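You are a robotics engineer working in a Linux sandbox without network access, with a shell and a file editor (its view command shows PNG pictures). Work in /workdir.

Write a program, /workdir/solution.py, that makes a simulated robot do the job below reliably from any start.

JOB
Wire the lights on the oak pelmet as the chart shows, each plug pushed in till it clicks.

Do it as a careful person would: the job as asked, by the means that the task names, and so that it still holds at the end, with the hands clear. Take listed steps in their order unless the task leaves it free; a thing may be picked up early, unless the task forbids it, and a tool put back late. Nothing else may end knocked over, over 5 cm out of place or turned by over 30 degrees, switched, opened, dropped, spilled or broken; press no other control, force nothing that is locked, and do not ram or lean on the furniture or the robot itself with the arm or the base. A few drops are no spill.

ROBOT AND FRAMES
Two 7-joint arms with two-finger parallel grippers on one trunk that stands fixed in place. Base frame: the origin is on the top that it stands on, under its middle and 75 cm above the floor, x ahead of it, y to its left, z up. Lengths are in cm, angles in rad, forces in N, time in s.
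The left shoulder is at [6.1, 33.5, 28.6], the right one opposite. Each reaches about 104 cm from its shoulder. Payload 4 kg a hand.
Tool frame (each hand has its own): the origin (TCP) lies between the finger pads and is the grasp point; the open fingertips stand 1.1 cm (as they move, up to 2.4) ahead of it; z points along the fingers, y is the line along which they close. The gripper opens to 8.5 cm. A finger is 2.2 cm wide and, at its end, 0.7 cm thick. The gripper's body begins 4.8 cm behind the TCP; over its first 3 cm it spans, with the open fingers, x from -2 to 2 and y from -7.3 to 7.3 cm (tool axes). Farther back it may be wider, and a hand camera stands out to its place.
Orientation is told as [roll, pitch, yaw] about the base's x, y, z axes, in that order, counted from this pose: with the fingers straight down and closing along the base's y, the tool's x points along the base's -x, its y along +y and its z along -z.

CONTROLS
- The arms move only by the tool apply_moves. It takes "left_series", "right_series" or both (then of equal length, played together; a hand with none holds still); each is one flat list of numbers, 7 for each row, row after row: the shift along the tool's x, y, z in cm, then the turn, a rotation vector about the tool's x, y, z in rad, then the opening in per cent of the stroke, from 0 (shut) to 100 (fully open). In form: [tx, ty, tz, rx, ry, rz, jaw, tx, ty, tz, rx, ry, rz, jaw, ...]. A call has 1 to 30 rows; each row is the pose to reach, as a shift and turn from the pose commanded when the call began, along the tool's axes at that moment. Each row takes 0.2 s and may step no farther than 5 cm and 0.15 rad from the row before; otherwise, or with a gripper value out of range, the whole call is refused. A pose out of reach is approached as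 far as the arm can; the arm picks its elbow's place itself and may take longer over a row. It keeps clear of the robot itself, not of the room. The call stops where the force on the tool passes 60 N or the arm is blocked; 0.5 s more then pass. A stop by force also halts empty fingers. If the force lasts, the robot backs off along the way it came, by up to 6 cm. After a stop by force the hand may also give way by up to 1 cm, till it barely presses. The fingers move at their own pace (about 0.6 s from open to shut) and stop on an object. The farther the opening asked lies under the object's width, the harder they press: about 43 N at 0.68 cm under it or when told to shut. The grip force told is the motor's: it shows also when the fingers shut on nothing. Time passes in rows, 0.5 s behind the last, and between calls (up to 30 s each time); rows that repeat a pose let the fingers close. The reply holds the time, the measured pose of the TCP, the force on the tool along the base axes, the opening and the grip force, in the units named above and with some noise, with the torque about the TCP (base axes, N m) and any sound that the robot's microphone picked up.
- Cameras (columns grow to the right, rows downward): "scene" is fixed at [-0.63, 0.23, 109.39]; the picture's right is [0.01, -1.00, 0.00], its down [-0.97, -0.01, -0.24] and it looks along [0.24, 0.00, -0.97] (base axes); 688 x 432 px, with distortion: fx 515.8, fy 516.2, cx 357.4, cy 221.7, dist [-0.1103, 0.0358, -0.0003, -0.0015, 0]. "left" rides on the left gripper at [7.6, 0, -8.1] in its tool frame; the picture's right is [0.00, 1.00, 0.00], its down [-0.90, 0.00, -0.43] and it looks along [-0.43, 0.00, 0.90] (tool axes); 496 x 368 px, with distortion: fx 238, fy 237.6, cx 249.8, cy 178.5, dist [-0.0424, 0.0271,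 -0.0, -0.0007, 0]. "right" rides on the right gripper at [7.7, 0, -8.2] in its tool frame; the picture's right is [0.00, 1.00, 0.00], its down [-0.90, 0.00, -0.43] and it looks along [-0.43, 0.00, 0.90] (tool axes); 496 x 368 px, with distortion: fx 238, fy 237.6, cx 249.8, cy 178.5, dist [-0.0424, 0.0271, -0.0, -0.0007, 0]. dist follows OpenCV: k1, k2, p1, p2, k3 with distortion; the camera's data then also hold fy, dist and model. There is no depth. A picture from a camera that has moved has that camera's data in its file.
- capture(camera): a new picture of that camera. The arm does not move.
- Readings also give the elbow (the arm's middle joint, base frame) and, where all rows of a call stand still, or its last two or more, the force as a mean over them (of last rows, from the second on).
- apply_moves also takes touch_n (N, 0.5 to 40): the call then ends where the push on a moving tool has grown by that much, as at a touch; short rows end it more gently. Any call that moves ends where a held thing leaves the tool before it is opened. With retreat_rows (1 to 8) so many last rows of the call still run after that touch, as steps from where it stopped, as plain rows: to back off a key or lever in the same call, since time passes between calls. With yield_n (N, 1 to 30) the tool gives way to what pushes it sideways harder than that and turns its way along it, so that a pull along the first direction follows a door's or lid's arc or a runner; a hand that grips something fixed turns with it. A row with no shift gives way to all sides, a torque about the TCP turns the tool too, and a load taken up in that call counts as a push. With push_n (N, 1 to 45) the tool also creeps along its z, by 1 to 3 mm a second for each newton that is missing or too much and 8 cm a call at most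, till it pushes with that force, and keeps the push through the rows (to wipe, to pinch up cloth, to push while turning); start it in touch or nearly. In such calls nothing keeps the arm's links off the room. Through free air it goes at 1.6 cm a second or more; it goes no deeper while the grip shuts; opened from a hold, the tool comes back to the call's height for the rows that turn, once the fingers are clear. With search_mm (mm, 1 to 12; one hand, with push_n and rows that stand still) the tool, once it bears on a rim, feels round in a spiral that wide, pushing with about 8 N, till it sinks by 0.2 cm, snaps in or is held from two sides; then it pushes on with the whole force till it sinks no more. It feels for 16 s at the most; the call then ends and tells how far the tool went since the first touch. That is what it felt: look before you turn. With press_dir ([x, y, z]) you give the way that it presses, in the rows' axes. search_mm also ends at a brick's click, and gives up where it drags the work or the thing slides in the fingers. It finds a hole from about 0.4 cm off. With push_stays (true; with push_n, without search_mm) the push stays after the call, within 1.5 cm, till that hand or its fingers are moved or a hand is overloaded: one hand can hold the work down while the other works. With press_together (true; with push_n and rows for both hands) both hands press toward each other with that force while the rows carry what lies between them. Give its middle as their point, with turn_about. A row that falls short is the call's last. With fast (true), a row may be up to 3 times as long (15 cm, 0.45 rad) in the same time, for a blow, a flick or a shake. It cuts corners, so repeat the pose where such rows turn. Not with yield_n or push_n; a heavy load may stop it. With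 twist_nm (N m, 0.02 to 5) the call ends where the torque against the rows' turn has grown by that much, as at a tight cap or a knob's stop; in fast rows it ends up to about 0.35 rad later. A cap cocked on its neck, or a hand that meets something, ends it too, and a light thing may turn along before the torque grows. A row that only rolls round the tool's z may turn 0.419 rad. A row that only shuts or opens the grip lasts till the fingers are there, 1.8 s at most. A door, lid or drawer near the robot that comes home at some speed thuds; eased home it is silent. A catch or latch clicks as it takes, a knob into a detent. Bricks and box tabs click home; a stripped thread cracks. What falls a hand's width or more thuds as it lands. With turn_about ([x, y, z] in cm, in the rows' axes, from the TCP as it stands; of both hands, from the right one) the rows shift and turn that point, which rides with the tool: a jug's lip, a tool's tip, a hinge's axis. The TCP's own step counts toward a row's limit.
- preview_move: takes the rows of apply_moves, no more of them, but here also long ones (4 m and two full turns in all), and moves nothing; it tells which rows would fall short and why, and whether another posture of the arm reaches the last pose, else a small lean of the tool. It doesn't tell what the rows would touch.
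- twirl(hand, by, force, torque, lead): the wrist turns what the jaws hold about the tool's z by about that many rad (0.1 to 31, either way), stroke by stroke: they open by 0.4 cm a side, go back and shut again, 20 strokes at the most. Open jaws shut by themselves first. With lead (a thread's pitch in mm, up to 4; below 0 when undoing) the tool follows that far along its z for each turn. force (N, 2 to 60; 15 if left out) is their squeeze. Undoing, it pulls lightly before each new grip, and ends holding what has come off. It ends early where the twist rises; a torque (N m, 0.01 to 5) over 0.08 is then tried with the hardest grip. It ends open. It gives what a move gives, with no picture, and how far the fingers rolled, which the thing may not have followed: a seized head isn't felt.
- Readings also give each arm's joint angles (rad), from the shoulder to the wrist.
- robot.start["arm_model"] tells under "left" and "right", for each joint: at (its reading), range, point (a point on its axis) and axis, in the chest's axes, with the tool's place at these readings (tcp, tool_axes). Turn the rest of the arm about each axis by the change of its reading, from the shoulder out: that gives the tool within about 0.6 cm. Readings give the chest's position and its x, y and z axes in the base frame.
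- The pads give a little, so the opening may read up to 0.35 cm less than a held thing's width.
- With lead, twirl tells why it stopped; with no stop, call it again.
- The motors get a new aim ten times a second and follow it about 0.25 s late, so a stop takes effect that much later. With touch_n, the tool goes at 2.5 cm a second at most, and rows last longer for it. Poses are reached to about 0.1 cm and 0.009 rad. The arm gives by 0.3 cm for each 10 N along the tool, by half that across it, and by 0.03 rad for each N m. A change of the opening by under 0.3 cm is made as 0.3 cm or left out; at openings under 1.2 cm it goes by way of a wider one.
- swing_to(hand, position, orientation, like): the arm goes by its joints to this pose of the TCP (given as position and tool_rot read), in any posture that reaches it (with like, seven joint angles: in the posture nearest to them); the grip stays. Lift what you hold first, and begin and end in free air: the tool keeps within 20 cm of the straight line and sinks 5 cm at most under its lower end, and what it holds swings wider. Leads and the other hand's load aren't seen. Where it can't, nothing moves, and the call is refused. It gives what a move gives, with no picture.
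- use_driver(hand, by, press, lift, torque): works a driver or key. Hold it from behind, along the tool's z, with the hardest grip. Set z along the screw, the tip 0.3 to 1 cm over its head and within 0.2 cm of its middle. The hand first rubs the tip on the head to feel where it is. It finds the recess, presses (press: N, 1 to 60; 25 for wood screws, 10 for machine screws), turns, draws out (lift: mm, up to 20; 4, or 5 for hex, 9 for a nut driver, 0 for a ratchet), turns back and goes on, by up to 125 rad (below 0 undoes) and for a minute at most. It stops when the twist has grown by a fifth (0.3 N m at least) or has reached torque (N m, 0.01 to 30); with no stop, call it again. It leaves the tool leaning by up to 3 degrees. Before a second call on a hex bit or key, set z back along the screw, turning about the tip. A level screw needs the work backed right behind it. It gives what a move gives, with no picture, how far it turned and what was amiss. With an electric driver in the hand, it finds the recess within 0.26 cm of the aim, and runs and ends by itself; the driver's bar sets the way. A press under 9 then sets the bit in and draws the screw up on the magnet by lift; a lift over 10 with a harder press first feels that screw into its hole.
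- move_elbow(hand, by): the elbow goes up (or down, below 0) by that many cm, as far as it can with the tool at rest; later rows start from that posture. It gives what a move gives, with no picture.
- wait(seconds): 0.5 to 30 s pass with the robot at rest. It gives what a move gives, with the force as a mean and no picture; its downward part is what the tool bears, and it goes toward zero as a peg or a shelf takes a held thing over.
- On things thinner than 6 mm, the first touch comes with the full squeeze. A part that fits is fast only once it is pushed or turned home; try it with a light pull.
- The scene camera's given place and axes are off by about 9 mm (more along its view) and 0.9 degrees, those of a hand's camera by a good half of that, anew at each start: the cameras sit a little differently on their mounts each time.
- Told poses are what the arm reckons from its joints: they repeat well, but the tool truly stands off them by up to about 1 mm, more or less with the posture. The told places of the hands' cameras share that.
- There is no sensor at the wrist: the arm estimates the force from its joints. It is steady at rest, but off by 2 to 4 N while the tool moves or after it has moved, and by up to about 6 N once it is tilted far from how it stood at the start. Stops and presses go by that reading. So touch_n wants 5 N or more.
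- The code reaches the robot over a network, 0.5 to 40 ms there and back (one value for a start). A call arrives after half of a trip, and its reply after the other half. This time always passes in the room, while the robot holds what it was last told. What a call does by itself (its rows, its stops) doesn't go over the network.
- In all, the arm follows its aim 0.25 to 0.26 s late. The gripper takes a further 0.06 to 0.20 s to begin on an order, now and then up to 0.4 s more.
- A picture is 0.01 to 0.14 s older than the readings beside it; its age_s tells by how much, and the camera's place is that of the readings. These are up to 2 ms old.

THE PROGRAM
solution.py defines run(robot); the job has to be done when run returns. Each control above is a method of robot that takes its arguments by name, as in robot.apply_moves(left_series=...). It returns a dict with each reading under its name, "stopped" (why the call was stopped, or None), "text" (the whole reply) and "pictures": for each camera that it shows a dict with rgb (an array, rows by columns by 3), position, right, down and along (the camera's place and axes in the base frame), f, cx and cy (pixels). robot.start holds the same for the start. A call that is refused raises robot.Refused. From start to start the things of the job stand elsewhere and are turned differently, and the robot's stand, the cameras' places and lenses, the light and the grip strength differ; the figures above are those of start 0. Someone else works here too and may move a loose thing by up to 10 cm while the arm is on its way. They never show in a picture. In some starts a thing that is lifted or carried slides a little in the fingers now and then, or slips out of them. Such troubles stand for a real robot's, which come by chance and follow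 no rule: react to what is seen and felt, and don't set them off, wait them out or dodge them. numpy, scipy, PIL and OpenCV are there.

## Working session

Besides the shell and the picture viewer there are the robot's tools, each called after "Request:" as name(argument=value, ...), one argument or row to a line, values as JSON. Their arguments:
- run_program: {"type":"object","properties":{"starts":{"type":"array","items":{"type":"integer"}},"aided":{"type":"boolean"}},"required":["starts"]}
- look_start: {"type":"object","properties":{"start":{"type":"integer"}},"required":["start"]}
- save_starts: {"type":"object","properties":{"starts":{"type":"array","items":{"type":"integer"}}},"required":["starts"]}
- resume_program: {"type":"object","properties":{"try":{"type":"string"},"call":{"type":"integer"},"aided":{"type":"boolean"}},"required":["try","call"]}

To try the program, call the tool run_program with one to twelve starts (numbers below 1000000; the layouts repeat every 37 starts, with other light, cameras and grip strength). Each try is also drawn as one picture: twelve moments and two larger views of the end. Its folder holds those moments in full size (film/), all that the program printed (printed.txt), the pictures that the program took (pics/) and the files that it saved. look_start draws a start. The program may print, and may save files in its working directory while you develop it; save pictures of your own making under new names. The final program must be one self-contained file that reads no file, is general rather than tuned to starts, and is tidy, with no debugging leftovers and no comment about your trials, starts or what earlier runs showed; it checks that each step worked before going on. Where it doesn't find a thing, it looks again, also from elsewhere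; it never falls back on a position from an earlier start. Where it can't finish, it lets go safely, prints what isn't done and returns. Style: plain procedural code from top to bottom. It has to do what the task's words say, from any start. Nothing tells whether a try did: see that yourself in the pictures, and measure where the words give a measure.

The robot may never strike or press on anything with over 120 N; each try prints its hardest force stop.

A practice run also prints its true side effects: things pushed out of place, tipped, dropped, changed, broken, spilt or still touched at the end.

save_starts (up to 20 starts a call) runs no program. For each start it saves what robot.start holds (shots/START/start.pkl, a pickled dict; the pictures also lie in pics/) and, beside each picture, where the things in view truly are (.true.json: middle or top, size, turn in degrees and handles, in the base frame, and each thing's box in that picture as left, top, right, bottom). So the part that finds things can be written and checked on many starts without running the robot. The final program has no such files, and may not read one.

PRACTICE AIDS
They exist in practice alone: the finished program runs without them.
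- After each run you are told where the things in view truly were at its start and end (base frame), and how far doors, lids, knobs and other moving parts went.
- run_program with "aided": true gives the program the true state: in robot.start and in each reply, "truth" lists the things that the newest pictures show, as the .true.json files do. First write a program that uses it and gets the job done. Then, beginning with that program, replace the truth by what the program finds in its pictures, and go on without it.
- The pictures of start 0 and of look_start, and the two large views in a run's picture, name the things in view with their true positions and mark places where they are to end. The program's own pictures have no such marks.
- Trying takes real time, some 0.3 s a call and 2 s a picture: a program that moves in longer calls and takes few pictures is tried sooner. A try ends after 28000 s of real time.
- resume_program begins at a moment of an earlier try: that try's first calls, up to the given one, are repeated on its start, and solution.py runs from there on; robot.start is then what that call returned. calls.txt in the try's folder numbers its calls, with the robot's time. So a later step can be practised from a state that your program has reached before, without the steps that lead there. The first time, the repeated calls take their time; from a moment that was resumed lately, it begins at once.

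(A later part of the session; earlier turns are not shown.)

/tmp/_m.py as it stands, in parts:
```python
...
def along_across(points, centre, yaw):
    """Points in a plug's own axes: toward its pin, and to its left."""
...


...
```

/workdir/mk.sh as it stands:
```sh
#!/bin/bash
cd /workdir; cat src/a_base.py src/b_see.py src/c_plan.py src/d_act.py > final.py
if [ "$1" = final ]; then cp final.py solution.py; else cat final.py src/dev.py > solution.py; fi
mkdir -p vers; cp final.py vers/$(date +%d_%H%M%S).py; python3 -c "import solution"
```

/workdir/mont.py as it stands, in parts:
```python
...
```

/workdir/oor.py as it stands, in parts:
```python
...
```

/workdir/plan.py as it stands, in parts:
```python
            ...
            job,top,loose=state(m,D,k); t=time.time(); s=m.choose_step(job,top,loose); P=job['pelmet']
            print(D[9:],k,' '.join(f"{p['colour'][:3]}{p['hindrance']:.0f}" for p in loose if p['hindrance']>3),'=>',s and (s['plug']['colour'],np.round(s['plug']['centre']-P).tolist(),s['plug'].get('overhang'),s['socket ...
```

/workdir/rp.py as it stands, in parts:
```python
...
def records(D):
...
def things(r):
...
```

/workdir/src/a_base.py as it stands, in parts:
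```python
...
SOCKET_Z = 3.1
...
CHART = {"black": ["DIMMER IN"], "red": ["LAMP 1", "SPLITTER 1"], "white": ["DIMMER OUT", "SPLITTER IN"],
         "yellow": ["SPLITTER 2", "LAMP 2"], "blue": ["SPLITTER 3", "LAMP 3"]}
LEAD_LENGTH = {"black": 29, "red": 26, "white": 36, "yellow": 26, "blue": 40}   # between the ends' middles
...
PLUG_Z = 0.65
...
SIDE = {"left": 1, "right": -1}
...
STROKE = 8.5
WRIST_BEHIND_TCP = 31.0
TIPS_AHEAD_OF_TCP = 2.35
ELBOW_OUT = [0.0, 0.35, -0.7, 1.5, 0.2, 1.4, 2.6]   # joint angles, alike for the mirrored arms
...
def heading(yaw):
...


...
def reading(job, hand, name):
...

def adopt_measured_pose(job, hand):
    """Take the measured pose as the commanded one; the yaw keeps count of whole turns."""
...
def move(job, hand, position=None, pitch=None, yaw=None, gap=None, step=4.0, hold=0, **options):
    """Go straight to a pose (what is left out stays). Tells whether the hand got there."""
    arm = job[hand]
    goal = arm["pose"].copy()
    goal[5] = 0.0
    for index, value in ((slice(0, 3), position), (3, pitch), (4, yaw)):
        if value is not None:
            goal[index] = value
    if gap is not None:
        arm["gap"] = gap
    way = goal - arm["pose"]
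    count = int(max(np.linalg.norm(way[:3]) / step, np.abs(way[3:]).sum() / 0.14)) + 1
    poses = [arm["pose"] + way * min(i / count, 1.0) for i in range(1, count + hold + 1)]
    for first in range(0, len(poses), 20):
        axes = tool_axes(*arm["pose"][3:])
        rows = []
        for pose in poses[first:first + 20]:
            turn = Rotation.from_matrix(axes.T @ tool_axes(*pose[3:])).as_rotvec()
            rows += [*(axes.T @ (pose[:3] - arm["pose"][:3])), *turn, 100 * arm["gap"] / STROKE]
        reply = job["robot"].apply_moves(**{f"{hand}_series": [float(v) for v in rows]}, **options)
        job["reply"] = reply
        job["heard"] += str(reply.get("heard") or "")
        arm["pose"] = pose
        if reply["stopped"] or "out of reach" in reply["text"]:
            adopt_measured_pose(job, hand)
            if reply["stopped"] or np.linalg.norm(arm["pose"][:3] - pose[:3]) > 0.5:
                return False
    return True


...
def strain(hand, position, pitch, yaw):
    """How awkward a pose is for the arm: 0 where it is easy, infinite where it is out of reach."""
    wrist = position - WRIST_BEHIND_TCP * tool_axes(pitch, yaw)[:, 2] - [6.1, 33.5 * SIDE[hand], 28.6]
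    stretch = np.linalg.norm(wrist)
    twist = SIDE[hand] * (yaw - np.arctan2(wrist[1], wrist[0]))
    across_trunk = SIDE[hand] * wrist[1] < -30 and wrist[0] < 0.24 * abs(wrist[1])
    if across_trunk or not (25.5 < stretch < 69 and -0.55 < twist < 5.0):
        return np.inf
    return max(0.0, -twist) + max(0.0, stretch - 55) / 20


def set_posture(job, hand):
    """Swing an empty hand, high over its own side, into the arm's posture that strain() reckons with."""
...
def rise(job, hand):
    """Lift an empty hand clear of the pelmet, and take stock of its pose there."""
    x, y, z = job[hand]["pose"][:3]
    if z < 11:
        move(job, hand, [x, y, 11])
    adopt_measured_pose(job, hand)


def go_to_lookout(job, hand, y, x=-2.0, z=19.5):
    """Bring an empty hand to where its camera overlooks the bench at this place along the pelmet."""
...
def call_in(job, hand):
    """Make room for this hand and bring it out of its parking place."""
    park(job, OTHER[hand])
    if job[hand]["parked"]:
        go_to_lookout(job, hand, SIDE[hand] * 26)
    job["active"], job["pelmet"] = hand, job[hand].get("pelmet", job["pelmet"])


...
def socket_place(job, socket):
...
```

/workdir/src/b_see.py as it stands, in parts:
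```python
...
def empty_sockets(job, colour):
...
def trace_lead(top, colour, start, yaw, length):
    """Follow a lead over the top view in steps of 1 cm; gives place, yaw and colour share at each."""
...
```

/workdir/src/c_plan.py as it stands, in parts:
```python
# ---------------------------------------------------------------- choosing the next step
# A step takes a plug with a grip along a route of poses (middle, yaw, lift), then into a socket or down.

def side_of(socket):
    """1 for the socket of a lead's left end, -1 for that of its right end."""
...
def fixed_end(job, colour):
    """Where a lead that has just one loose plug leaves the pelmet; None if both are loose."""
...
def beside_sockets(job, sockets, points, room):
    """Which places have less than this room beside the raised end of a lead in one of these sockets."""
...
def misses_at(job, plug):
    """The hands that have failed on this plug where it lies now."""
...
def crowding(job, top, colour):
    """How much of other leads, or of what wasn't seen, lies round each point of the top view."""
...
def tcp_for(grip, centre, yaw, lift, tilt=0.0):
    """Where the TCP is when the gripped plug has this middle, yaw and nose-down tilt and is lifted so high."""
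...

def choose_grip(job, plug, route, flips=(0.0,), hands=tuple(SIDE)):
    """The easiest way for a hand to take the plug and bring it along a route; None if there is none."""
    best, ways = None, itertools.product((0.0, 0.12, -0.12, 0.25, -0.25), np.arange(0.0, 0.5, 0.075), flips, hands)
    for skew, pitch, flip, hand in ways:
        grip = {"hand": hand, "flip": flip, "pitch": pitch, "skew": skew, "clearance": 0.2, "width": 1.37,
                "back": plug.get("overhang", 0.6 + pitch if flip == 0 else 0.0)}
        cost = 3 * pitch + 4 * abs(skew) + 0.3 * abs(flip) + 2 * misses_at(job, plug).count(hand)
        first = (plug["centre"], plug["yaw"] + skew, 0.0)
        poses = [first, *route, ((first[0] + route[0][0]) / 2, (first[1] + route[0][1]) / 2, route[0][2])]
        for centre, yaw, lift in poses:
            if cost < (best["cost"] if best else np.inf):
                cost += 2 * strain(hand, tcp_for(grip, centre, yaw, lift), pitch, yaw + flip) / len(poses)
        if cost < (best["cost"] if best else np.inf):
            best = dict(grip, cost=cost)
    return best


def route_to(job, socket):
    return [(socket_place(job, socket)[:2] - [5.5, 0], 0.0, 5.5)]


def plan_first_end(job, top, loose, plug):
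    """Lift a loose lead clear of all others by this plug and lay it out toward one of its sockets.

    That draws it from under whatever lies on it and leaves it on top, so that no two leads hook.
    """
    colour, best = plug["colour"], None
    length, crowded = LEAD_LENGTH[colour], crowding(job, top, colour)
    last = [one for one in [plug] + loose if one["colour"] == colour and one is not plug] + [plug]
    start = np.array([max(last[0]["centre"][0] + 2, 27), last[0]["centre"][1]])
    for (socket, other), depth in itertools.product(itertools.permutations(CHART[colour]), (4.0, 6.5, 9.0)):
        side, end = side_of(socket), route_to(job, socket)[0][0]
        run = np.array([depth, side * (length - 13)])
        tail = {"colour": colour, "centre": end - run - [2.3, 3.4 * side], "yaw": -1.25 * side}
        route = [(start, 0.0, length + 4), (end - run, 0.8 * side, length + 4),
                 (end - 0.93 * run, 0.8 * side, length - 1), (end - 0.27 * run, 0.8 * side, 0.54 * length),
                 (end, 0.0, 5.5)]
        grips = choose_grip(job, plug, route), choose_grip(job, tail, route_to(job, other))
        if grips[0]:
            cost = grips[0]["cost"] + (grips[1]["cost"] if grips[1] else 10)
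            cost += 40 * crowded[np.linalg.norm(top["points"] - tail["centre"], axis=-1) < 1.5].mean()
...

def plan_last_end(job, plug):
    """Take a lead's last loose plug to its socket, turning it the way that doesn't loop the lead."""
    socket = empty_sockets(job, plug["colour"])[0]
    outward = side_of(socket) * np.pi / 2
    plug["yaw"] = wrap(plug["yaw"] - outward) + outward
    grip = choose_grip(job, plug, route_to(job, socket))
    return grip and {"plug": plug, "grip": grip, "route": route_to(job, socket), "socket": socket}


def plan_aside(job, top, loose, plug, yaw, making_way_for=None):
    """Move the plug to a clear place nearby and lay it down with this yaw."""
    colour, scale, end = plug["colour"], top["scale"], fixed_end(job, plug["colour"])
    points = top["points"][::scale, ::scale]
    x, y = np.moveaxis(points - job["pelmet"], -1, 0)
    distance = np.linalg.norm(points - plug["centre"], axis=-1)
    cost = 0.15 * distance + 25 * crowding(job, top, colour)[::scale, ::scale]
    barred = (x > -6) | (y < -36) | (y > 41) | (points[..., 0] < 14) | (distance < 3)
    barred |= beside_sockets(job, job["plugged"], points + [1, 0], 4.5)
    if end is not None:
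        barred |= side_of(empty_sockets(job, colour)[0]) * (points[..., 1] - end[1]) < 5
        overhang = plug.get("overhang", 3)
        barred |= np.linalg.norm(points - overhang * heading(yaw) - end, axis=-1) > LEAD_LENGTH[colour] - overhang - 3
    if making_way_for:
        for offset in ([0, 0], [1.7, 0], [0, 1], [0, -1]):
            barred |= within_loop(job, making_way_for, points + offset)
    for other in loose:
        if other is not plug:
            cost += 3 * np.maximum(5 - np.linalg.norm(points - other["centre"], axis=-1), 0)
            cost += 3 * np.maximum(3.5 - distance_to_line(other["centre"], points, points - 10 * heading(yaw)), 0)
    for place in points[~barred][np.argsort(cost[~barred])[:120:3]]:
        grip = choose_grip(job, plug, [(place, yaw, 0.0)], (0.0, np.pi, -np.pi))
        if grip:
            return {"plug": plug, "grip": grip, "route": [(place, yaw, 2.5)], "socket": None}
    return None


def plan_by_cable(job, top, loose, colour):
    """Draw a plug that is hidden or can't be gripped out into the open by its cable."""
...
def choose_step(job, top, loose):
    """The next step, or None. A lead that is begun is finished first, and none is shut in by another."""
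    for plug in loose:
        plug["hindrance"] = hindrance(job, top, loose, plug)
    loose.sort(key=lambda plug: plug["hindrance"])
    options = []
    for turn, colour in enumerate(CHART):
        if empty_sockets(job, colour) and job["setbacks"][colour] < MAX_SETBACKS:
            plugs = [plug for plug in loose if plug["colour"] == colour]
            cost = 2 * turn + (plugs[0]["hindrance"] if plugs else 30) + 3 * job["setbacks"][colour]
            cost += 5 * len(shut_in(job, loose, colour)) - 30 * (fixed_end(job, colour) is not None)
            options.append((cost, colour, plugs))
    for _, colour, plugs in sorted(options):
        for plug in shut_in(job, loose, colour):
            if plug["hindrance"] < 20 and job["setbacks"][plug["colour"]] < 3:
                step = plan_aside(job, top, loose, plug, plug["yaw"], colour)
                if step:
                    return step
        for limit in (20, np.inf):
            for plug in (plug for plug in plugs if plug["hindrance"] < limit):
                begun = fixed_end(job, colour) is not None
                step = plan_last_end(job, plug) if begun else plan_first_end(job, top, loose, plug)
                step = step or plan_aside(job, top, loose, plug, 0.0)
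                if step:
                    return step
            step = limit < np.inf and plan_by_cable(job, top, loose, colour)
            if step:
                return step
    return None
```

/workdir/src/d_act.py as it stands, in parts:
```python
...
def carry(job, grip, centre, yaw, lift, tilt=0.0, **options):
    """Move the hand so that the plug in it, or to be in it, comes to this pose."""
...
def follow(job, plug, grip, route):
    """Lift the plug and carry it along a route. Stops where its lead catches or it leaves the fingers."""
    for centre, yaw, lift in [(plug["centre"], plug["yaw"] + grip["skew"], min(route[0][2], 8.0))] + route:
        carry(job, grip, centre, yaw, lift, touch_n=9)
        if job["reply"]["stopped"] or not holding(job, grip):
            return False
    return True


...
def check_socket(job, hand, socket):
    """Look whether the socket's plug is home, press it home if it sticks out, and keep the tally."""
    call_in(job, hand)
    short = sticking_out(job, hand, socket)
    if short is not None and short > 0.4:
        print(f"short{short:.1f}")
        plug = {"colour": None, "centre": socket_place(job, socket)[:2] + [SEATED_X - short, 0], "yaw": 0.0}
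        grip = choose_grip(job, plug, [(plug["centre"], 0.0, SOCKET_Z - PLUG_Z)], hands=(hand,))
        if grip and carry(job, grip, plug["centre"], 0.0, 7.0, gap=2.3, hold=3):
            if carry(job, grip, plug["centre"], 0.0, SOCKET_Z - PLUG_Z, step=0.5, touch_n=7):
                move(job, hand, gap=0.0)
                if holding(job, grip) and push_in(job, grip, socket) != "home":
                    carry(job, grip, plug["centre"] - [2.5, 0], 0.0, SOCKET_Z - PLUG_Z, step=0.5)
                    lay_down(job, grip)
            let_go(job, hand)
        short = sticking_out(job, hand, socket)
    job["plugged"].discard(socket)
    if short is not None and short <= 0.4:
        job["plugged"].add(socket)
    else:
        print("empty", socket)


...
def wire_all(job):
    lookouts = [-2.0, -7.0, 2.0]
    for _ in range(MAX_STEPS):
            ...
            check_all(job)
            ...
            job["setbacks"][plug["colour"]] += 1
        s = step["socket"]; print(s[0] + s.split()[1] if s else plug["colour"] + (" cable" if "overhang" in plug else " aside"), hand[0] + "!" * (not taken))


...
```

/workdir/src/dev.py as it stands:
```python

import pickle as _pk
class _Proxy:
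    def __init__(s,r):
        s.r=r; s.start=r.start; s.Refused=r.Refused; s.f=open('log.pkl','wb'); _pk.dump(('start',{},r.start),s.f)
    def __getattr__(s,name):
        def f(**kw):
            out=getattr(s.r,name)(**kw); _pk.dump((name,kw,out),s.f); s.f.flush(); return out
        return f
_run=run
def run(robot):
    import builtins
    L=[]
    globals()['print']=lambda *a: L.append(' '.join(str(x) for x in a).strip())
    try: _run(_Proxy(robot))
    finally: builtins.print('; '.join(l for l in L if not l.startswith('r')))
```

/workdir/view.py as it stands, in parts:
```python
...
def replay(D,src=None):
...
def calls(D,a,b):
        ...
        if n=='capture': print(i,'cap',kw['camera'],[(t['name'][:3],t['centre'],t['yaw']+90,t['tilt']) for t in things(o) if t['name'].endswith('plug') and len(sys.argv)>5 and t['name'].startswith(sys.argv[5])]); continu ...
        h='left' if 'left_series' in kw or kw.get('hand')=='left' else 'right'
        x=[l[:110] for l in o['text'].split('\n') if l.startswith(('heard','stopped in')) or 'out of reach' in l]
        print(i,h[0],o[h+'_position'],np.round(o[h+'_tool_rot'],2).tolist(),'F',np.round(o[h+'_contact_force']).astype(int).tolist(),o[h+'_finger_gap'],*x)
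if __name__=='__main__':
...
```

```bash
cd /workdir && cat > hops.py <<'E'
# list the hops of logged runs: which plug went where, and how the tail came to lie
from view import *
for D in sys.argv[1:]:
    R=records(D); o=replay(D); P=o['pelmet']; caps=[i for i,r in enumerate(R) if r[0]=='capture']
    last=-99
    for i,(n,kw,r) in enumerate(R):
        if n!='apply_moves': continue
        h='left' if 'left_series' in kw else 'right'
        if r[h+'_position'][2]>27 and r[h+'_finger_gap']<1.6 and i-last>15:
            last=i
            k=max(j for j in range(i) if R[j][0]=='apply_moves' and R[j][2][h+'_finger_gap']>1.9)
            at=np.array(R[k][2][h+'_position'][:2])
            pl={}
            for j in [c for c in caps if c<k][-5:]:
                for t in things(R[j][2]):
                    if t['name'].endswith('plug'): pl[(t['name'],round(t['centre'][0]/3),round(t['centre'][1]/3))]=t
            me=min(pl.values(),key=lambda t:np.linalg.norm(np.array(t['centre'][:2])-at))
            mate=[t for t in pl.values() if t['name']==me['name'] and np.linalg.norm(np.subtract(t['centre'],me['centre']))>4]
            hi=[R[j][2] for j in range(i,i+14) if R[j][0]=='apply_moves']
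            e=next((x for x in hi if x[h+'_position'][2]<9),hi[-1]); top=[x for x in hi if x[h+'_position'][2]>27][-1]
            E=np.array(e[h+'_position'][:2]); run=E-top[h+'_position'][:2]
            tail=[t for j in [c for c in caps if c>i][:6] for t in things(R[j][2]) if t['name']==me['name'] and t['centre'][2]<2.5]
            q=np.array([x[h+'_joint angles'] for x in hi])
            print(D[2:3],D[9:],i,me['name'][:3],h[0],'took','?' if not mate else 'L' if me['centre'][1]>mate[0]['centre'][1] else 'R','to y',round(E[1]-P[1]),'run',np.round(run).astype(int).tolist(),'tail',tail and (np.round(tail[-1]['centre'][:2]-E).astype(int).tolist(),round((tail[-1]['yaw']+270)%360-180)),'q1',q[0,0].round(1),q[-1,0].round(1),'q2min',q[:,1].min().round(1))
E
python3 hops.py $(ls runs | grep '^01[12]')
```

```text
1 10 239 yel r took L to y -2 run [5, 12] tail ([-6, -17], -75) q1 -1.4 0.0 q2min 0.2
1 19 283 yel r took L to y -2 run [5, 12] tail ([-7, -17], -78) q1 -1.5 -0.0 q2min 0.5
1 21 326 yel r took L to y -2 run [5, 12] tail ([-6, -17], -76) q1 -0.4 0.6 q2min -0.0
1 23 280 yel r took L to y -2 run [5, 12] tail ([-6, -17], -79) q1 -1.5 0.2 q2min 0.2
1 3 243 yel r took L to y -2 run [5, 12] tail ([-6, -17], -74) q1 -1.4 0.2 q2min 0.4
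1 30 261 yel r took L to y -2 run [5, 12] tail ([-7, -16], -71) q1 -1.0 0.0 q2min 0.7
2 11 90 red l took R to y 5 run [12, -9] tail ([-5, 0], 18) q1 -0.0 3.1 q2min -1.1
2 11 123 red r took L to y 2 run [4, -12] tail ([-10, 13], -111) q1 0.5 0.5 q2min 0.5
2 11 202 yel r took R to y -2 run [6, 12] tail ([-12, -15], -160) q1 -0.9 0.3 q2min 0.2
2 11 275 blu r took R to y -33 run [4, -25] tail ([-6, 26], 43) q1 -0.2 -0.4 q2min -0.0
2 11 418 whi r took R to y 25 run [3, 22] tail ([-7, -25], 179) q1 -1.8 -1.8 q2min -1.1
2 19 90 red l took L to y 2 run [8, -13] tail ([-15, 14], 171) q1 0.5 0.7 q2min 0.1
2 19 157 whi r took R to y 25 run [4, 22] tail ([-9, -24], -155) q1 0.5 0.8 q2min 0.1
2 19 223 yel r took L to y -12 run [6, -12] tail ([-13, 14], 168) q1 -1.5 -2.8 q2min -0.6
2 19 308 blu r took L to y -28 run [4, -20] tail ([-7, 22], 17) q1 -2.1 -3.1 q2min -0.2
2 22 90 red l took L to y 2 run [8, -12] tail ([-15, 14], 166) q1 -0.7 -0.1 q2min 0.2
2 22 202 whi l took R to y 25 run [8, 22] tail ([-13, -27], -138) q1 -0.4 -1.0 q2min 0.2
2 22 267 yel r took R to y -11 run [8, -13] tail ([-9, 16], 85) q1 -0.3 0.4 q2min 0.2
2 22 333 blu l took R to y -34 run [8, -26] tail ([-10, 27], 74) q1 -0.2 0.7 q2min 0.4
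2 23 90 red l took R to y 9 run [12, -6] tail ([-8, -3], 14) q1 -0.3 3.1 q2min -1.2
2 23 123 whi r took R to y 25 run [4, 22] tail ([-7, -25], -144) q1 0.2 0.8 q2min 0.2
2 23 210 red r took L to y 11 run [8, 12] tail ([-9, -16], -87) q1 1.6 1.5 q2min 0.1
2 23 277 yel r took R to y -11 run [8, -12] tail ([-10, 16], 87) q1 1.6 1.3 q2min 0.3
2 23 355 blu r took R to y -33 run [8, -25] tail ([-10, 27], 61) q1 0.2 0.2 q2min -0.0
2 35 88 red l took R to y 2 run [6, -12] tail ([-8, 17], 80) q1 -0.2 0.6 q2min 0.1
2 35 154 whi r took R to y 25 run [6, 22] tail ([-11, -23], -165) q1 0.1 0.7 q2min 0.1
2 35 221 yel r took R to y -12 run [8, -13] tail ([-9, 16], 87) q1 -1.2 -2.7 q2min -0.5
2 35 302 blu r took L to y -33 run [8, -25] tail ([-10, 27], 166) q1 -2.1 -1.0 q2min 0.1
2 6 90 red l took L to y 12 run [8, 12] tail ([-9, -17], -87) q1 -1.5 -2.8 q2min -0.6
2 6 158 whi l took L to y 20 run [10, 17] tail ([-13, -20], -53) q1 -1.9 -3.0 q2min -0.4
2 6 190 yel r took L to y -2 run [8, 13] tail ([-10, -17], -89) q1 -0.6 0.6 q2min 0.0
2 6 272 blu r took R to y -33 run [8, -25] tail ([-10, 27], 76) q1 -0.0 -0.2 q2min 0.2
```

```bash
cd /workdir && python3 - <<'E'
from rp import *
for D in sorted(glob.glob('runs/01[12]_*')):
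    R=records(D[5:]); Q={'left':[],'right':[]}
    for i,(n,kw,o) in enumerate(R):
        if n=='apply_moves':
            h='left' if 'left_series' in kw else 'right'
            if o[h+'_finger_gap']>2: Q[h].append(o[h+'_joint angles'])
    print(D[5:],*[f"{h[0]} {np.round(np.min(Q[h],0)[[0,1,2,4,6]],1).tolist()} {np.round(np.max(Q[h],0)[[0,1,2,4,6]],1).tolist()}" for h in Q])
E
python3 oor.py $(ls runs | grep '^011')
```

```text
011_start10 l [-1.6, 0.3, -1.8, 0.1, 1.0] [1.2, 1.5, -0.2, 1.4, 3.1] r [-1.6, 0.2, -1.2, 0.1, 0.3] [0.9, 1.0, -0.2, 1.1, 3.0]
011_start19 l [-1.6, 0.3, -1.9, 0.0, 0.8] [1.2, 1.4, -0.2, 1.3, 3.1] r [-1.6, 0.3, -1.3, 0.1, 0.9] [0.7, 1.0, -0.4, 1.1, 3.0]
011_start21 l [-1.6, 0.2, -1.2, 0.1, 1.3] [1.0, 1.4, -0.3, 1.0, 3.1] r [-1.7, 0.2, -1.3, -0.0, 0.2] [1.3, 1.4, -0.2, 0.9, 3.1]
011_start23 l [-1.6, 0.2, -1.2, 0.1, 0.7] [1.0, 1.3, -0.2, 1.0, 3.1] r [-1.7, 0.2, -1.3, 0.1, -0.0] [0.8, 1.0, -0.1, 1.2, 3.0]
011_start3 l [-1.4, 0.3, -0.9, 0.1, 0.9] [1.0, 1.2, -0.2, 0.9, 3.1] r [-1.6, 0.3, -1.1, 0.1, 0.9] [0.9, 1.0, -0.1, 1.2, 3.0]
011_start30 l [-1.7, 0.2, -1.5, 0.1, 0.2] [1.0, 1.2, -0.2, 1.1, 3.1] r [-1.7, 0.2, -1.7, 0.1, -0.6] [1.1, 1.3, -0.4, 1.3, 3.0]
012_start11 l [-1.0, -1.3, -0.8, 0.1, 0.6] [3.1, 0.8, 1.8, 1.2, 3.1] r [-3.1, -1.3, -3.1, -1.3, -0.6] [1.0, 1.1, -0.4, 0.9, 3.1]
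012_start19 l [-1.6, 0.1, -1.2, 0.0, -1.3] [1.4, 1.2, -0.0, 0.9, 3.1] r [-3.1, -0.7, -3.1, -1.2, -1.1] [0.9, 1.2, -0.2, 1.2, 3.1]
012_start22 l [-1.7, 0.2, -1.5, 0.1, -0.2] [0.8, 1.4, -0.3, 1.3, 3.1] r [-1.3, 0.3, -0.9, -0.3, -1.1] [1.5, 1.4, 0.4, 0.8, 3.0]
012_start23 l [-1.0, -1.3, -0.7, 0.1, -0.4] [3.1, 0.9, 1.8, 1.2, 3.1] r [-1.2, 0.1, -1.0, 0.0, -3.1] [2.1, 1.3, 1.8, 3.1, 3.0]
012_start35 l [-1.6, 0.2, -1.1, -0.1, -1.3] [1.6, 1.2, 0.3, 0.8, 3.1] r [-3.1, -0.7, -3.1, -0.4, -1.5] [0.9, 1.3, -0.3, 1.4, 3.1]
012_start6 l [-3.1, -0.8, -3.1, -0.7, 1.5] [0.0, 0.8, -0.2, 1.1, 3.1] r [-1.5, 0.2, -1.2, 0.1, 0.2] [1.0, 1.1, -0.1, 1.2, 3.1]
start19 201 r [34, -8, 5] [0.0, -0.8] stopped in row 6 (right hand): the force on the to [-1, 0, 3]
start19 217 l [34, -8, 5] [-0.0, -0.8] stopped in row 5 (left hand): the force on the too [-1, 0, 4]
start19 263 r [34, -8, 5] [0.0, -0.8] stopped in row 6 (right hand): the force on the to [-1, 1, 1]
start19 377 l [34, -8, 5] [-0.0, -0.8] stopped in row 8 (left hand): the force on the too [-3, -1, 1]
start19 393 r [34, -8, 4] [0.0, -0.8] stopped in row 8 (right hand): the force on the to [-2, -1, 4]
start21 51 r [26, 36, 12] [-0.0, 0.4] ('joint 4 at its end (1 is at the sh', '0.6') 
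start21 59 r [20, 32, 5] [-0.0, 0.4] ("the arm would meet the robot's bod", '1.3') 
start21 73 r [26, 36, 12] [0.0, 0.4] ('joint 4 at its end (1 is at the sh', '1.1') 
start21 78 r [20, 32, 6] [0.0, 0.4] ("the arm would meet the robot's bod", '0.3') 
start21 185 r [33, 31, 12] [0.3, -0.0] ('joint 4 at its end (1 is at the sh', '0.3') 
start21 255 r [19, 31, 11] [-0.0, 1.4] ("the arm would meet the robot's bod", '2.8') 
start21 354 r [22, -20, 9] [-0.0, -1.3] ('joint 4 at its end (1 is at the sh', '1.9') 
start23 260 r [37, -4, 6] [-0.0, -0.3] stopped in row 4 (right hand): the force on the to [-1, 2, 0]
start23 339 r [24, -23, 9] [0.0, -1.2] ('joint 4 at its end (1 is at the sh', '1.8') 
start30 133 l [23, 22, 10] [0.0, 1.2] ('joint 4 at its end (1 is at the sh', '1.1') 
```

```bash
cd /workdir && python3 - <<'E'
import re
def sub(f,a,b):
    s=open(f).read(); assert s.count(a)==1,(f,a,s.count(a)); open(f,'w').write(s.replace(a,b))
A,C,D='src/a_base.py','src/c_plan.py','src/d_act.py'
sub(A,'''WRIST_BEHIND_TCP = 31.0
''','''UPPER_ARM, FOREARM, WRIST_BEHIND_TCP = 42.0, 31.4, 31.0
''')
sub(A,'''    return max(0.0, -twist) + max(0.0, stretch - 55) / 20
''','''    slope = np.arcsin(wrist[2] / stretch) + np.arccos(
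        (UPPER_ARM ** 2 + stretch ** 2 - FOREARM ** 2) / (2 * UPPER_ARM * stretch))
    upright = max(0.0, slope - 1.35)   # an upright upper arm lets joints 1 and 3 wind up
    return max(0.0, -twist) + max(0.0, stretch - 55) / 20 + 20 * upright
''')
sub(A,'''    """Lift an empty hand clear of the pelmet, and take stock of its pose there."""
    x, y, z = job[hand]["pose"][:3]
    if z < 11:
        move(job, hand, [x, y, 11])
    adopt_measured_pose(job, hand)
''','''    """Lift an empty hand clear of the pelmet, and unwind the arm if it has left its posture."""
    x, y, z = job[hand]["pose"][:3]
    if z < 11:
        move(job, hand, [x, y, 11])
    adopt_measured_pose(job, hand)
    joints = reading(job, hand, "joint angles")
    if joints[1] < 0.1 or not -2.0 < joints[2] < 0.0:
        move(job, hand, [x, y, 20])
        move(job, hand, [36, 24 * SIDE[hand], 24], 0.2, 0.0)
        print("swing", set_posture(job, hand))
''')
sub(A,'''    if job[hand]["parked"]:
        go_to_lookout(job, hand, SIDE[hand] * 26)
    job["active"]''','''    if job[hand]["parked"]:
        go_to_lookout(job, hand, SIDE[hand] * 26)
    rise(job, hand)
    job["active"]''')
s=open(C).read()
i=s.index('def choose_grip'); j=s.index('def plan_last_end')
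s=s[:i]+'''def choose_grip(job, plug, route, flips=(0.0,), hands=tuple(SIDE)):
    """The easiest way for a hand to take the plug and bring it along a route; None if there is none."""
    best, ways = None, itertools.product((0.0, 0.12, -0.12, 0.25, -0.25), np.arange(0.0, 0.5, 0.075), flips, hands)
    for skew, pitch, flip, hand in ways:
        grip = {"hand": hand, "flip": flip, "pitch": pitch, "skew": skew, "clearance": 0.2, "width": 1.37,
                "back": plug.get("overhang", 0.6 + pitch if flip == 0 else 0.0)}
        cost = 3 * pitch + 4 * abs(skew) + 0.3 * abs(flip) + 2 * misses_at(job, plug).count(hand)
        start, turn = plug["centre"], plug["yaw"] + skew
        poses = [(start, turn, 0.0, 0.0), (start, turn, 5.5, 0.0), *route,
                 ((start + route[0][0]) / 2, (turn + route[0][1]) / 2, *route[0][2:])]
        for centre, yaw, lift, tilt in poses:
            if cost < (best["cost"] if best else np.inf):
                cost += 2 * strain(hand, tcp_for(grip, centre, yaw, lift, tilt), pitch + tilt, yaw + flip) / len(poses)
        if cost < (best["cost"] if best else np.inf):
            best = dict(grip, cost=cost)
    return best


def route_to(job, socket):
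    return [(socket_place(job, socket)[:2] - [5.5, 0], 0.0, 5.5, 0.0)]


def route_over(job, socket, length, start, depth, tilt):
    """A route that lifts a whole lead off the bench and lays it out toward a socket; and where its tail lands."""
    side, end = side_of(socket), route_to(job, socket)[0][0]
    run = np.array([depth, side * (length - 13)])
    route = [(start, 0.0, length + 4, tilt), (end - run, 0.8 * side, length + 4, tilt),
             (end - 0.93 * run, 0.8 * side, length - 1, tilt), (end - 0.27 * run, 0.8 * side, 0.54 * length, tilt / 2)]
    return route + route_to(job, socket), end - run - [2.3, 3.4 * side]


def lies_free(job, top, colour, path, tail):
    """Whether no other lead touches this one's path, and no loose one lies where its tail would be dragged."""
    scale = top["scale"]
    pixels = np.rint((np.r_[path, [tail]] - top["points"][0, 0]) * scale).astype(np.int32)[:, ::-1].copy()
    line, swept = np.zeros((2, *top["seen"].shape), np.uint8)
    cv2.polylines(line, [pixels[:-1]], False, 1, 2 * scale)
    cv2.fillConvexPoly(swept, cv2.convexHull(pixels), 1)
    return all(np.sum((share > 0.5) * (line | swept if empty_sockets(job, other) else line)) < 0.2 * scale ** 2
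               for other, share in top["shares"].items() if other != colour)


def plan_first_end(job, top, loose, plug):
    """Take a loose lead by this plug to the socket that its bend suits.

    A lead that lies free is just drawn along. Any other is lifted clear first: that pulls it from under
    whatever lies on it and leaves it on top, so that no two leads hook.
    """
    colour, centre, yaw, best = plug["colour"], plug["centre"], plug["yaw"], None
    length, crowded = LEAD_LENGTH[colour], crowding(job, top, colour)
    path = [centre] + [entry[0] for entry in trace_lead(top, colour, centre - 2 * heading(yaw), yaw + np.pi, length - 2)]
    mate = next((other["centre"] for other in loose if other["colour"] == colour and other is not plug), path[-1])
    socket, last_socket = CHART[colour][::1 if along_across(mate, centre, yaw)[1] < 0 else -1]
    side, bend = side_of(socket), socket_place(job, socket)[:2] - [11, 0]
    start = np.array([max(mate[0] + 2, 28), mate[1]])
    ways = [route_over(job, socket, length, start, depth, tilt) for depth in (5.0, 8.5) for tilt in (0.0, 0.25, 0.5)]
    tail = bend + (mate - bend) * min(1.0, (length - 9.5) / np.linalg.norm(mate - bend))
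    if side * (bend[1] - mate[1]) > 3 and lies_free(job, top, colour, path, tail):
        ways.append((route_to(job, socket), tail))
    for route, tail in ways:
        grip = choose_grip(job, plug, route)
        if grip:
            next_grip = choose_grip(job, {"colour": colour, "centre": tail, "yaw": -1.25 * side}, route_to(job, last_socket))
            cost = plug["hindrance"] + grip["cost"] + (next_grip["cost"] if next_grip else 10) + len(route) + route[0][3]
            cost += 40 * crowded[np.linalg.norm(top["points"] - tail, axis=-1) < 1.5].mean()
            cost += sum(3 * max(6 - np.linalg.norm(other["centre"] - tail), 0) for other in loose if other["colour"] != colour)
            cost += 10 * beside_sockets(job, job["plugged"], tail + [2, 0], 5.0)
            cost += 20 * (abs(tail[1] - job["pelmet"][1]) > 36)
            if best is None or cost < best["cost"]:
                best = {"plug": plug, "grip": grip, "route": route, "socket": socket, "cost": cost}
    return best


'''+s[j:]
open(C,'w').write(s)
sub(C,'(middle, yaw, lift), then','(middle, yaw, lift, tilt), then')
sub(C,'''"route": route_to(job, socket), "socket": socket}''','''"route": route_to(job, socket), "socket": socket, "cost": 0.0}''')
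sub(C,'[(place, yaw, 0.0)], (0.0','[(place, yaw, 0.0, 0.0)], (0.0')
sub(C,'[(place, yaw, 2.5)]','[(place, yaw, 2.5, 0.0)]')
sub(C,'''            for plug in (plug for plug in plugs if plug["hindrance"] < limit):
                begun = fixed_end(job, colour) is not None
                step = plan_last_end(job, plug) if begun else plan_first_end(job, top, loose, plug)
                step = step or plan_aside(job, top, loose, plug, 0.0)
                if step:
                    return step
            step = limit < np.inf and plan_by_cable(job, top, loose, colour)
            if step:
                return step
''','''            free = [plug for plug in plugs if plug["hindrance"] < limit]
            steps = [plan_first_end(job, top, loose, plug) if fixed_end(job, colour) is None else plan_last_end(job, plug)
                     for plug in free]
            step = min(filter(None, steps), key=lambda step: step["cost"], default=None)
            for plug in free:
                step = step or plan_aside(job, top, loose, plug, 0.0)
            step = step or limit < np.inf and plan_by_cable(job, top, loose, colour)
            if step:
                return step
''')
sub(D,'''    for centre, yaw, lift in [(plug["centre"], plug["yaw"] + grip["skew"], min(route[0][2], 8.0))] + route:
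        carry(job, grip, centre, yaw, lift, touch_n=9)''','''    for pose in [(plug["centre"], plug["yaw"] + grip["skew"], min(route[0][2], 5.5))] + route:
        carry(job, grip, *pose, touch_n=9)''')
sub(D,'[(plug["centre"], 0.0, SOCKET_Z - PLUG_Z)]','[(plug["centre"], 0.0, SOCKET_Z - PLUG_Z, 0.0)]')
sub(D,'''hand[0] + "!" * (not taken))''','''hand[0] + "^" * (len(step["route"]) > 1) + "!" * (not taken))''')
sub('src/dev.py',"l for l in L if not l.startswith('r')","L")
s=open('plan.py').read().replace("round(s['grip']['pitch'],2),","round(s['grip']['pitch'],2),len(s['route']),s['route'][0][3],round(s.get('cost',0),1),")
open('plan.py','w').write(s)
E
./mk.sh && python3 plan.py 011_start10:1,3,5 011_start23:0,3,5 011_start21:0 011_start19:1 011_start3:1,3,5 011_start30:1,4,6 012_start6:1,3 012_start11:1 012_start22:1,3 012_start35:1,3,5
```

```text
10 1  => ('red', [-7.0, 16.0], None, 'SPLITTER 1', 'l', np.float64(0.0), 1, 0.0, np.float64(1.0), [-6.0, 2.0]) 0.9s
10 3  => ('white', [-21.0, 9.0], None, 'DIMMER OUT', 'l', np.float64(0.0), 1, 0.0, np.float64(1.1), [-6.0, 25.0]) 1.2s
10 5  => ('yellow', [-6.0, -27.0], None, 'LAMP 2', 'r', np.float64(0.15), 5, 0.5, np.float64(6.7), [-14.0, 2.0]) 0.9s
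23 0  => ('black', [-8.0, 28.0], None, 'DIMMER IN', 'l', np.float64(0.0), 1, 0.0, 0.0, [-6.0, 28.0]) 0.3s
23 3  => ('white', [-15.0, -0.0], None, 'DIMMER OUT', 'r', np.float64(0.0), 5, 0.5, np.float64(6.9), [-14.0, 2.0]) 1.3s
23 5 blu3 => ('yellow', [-6.0, -22.0], None, 'SPLITTER 2', 'r', np.float64(0.0), 1, 0.0, np.float64(1.0), [-6.0, -2.0]) 0.8s
21 0  => ('black', [-6.0, 32.0], None, 'DIMMER IN', 'l', np.float64(0.15), 1, 0.0, 0.0, [-6.0, 28.0]) 0.3s
19 1  => ('red', [-13.0, 7.0], None, 'SPLITTER 1', 'r', np.float64(0.0), 5, 0.0, np.float64(5.0), [-14.0, 15.0]) 1.0s
3 1  => ('red', [-8.0, 8.0], None, 'SPLITTER 1', 'l', np.float64(0.0), 1, 0.0, np.float64(1.1), [-6.0, 2.0]) 1.0s
3 3  => ('white', [-22.0, 10.0], None, 'DIMMER OUT', 'l', np.float64(0.0), 1, 0.0, np.float64(1.6), [-6.0, 25.0]) 1.2s
3 5  => ('yellow', [-7.0, -29.0], None, 'SPLITTER 2', 'r', np.float64(0.0), 5, 0.5, np.float64(6.2), [-10.0, -15.0]) 0.9s
30 1 whi3 => ('red', [-16.0, 15.0], None, 'SPLITTER 1', 'r', np.float64(0.0), 1, 0.0, np.float64(1.1), [-6.0, 2.0]) 0.9s
30 4 whi3 => ('white', [-9.0, -3.0], None, 'DIMMER OUT', 'r', np.float64(0.0), 5, 0.5, np.float64(6.3), [-14.0, 2.0]) 1.3s
30 6 blu3 => ('yellow', [-5.0, -36.0], None, 'LAMP 2', 'r', np.float64(0.3), 5, 0.5, np.float64(6.9), [-14.0, 2.0]) 0.8s
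6 1  => ('red', [-16.0, 15.0], None, 'SPLITTER 1', 'r', np.float64(0.0), 1, 0.0, np.float64(2.6), [-6.0, 2.0]) 1.0s
6 3  => ('white', [-17.0, 5.0], None, 'DIMMER OUT', 'l', np.float64(0.15), 1, 0.0, np.float64(1.6), [-6.0, 25.0]) 1.3s
11 1  => ('red', [-14.0, 7.0], None, 'SPLITTER 1', 'r', np.float64(0.0), 5, 0.0, np.float64(5.4), [-10.0, 15.0]) 1.0s
22 1  => ('red', [-16.0, 7.0], None, 'SPLITTER 1', 'r', np.float64(0.0), 1, 0.0, np.float64(1.9), [-6.0, 2.0]) 1.0s
22 3  => ('red', [-20.0, 13.0], None, None, 'r', np.float64(0.08), 1, 0.0, 0, [-15.0, 10.0]) 0.2s
35 1 red28 => ('red', [-7.0, 17.0], None, 'SPLITTER 1', 'l', np.float64(0.0), 1, 0.0, np.float64(1.1), [-6.0, 2.0]) 0.6s
35 3 whi87 => ('white', [-7.0, -13.0], None, 'SPLITTER IN', 'r', np.float64(0.08), 5, 0.25, np.float64(6.8), [-14.0, 28.0]) 0.6s
35 5  => ('yellow', [-6.0, -37.0], None, 'LAMP 2', 'r', np.float64(0.15), 5, 0.5, np.float64(6.6), [-14.0, 2.0]) 0.8s
```

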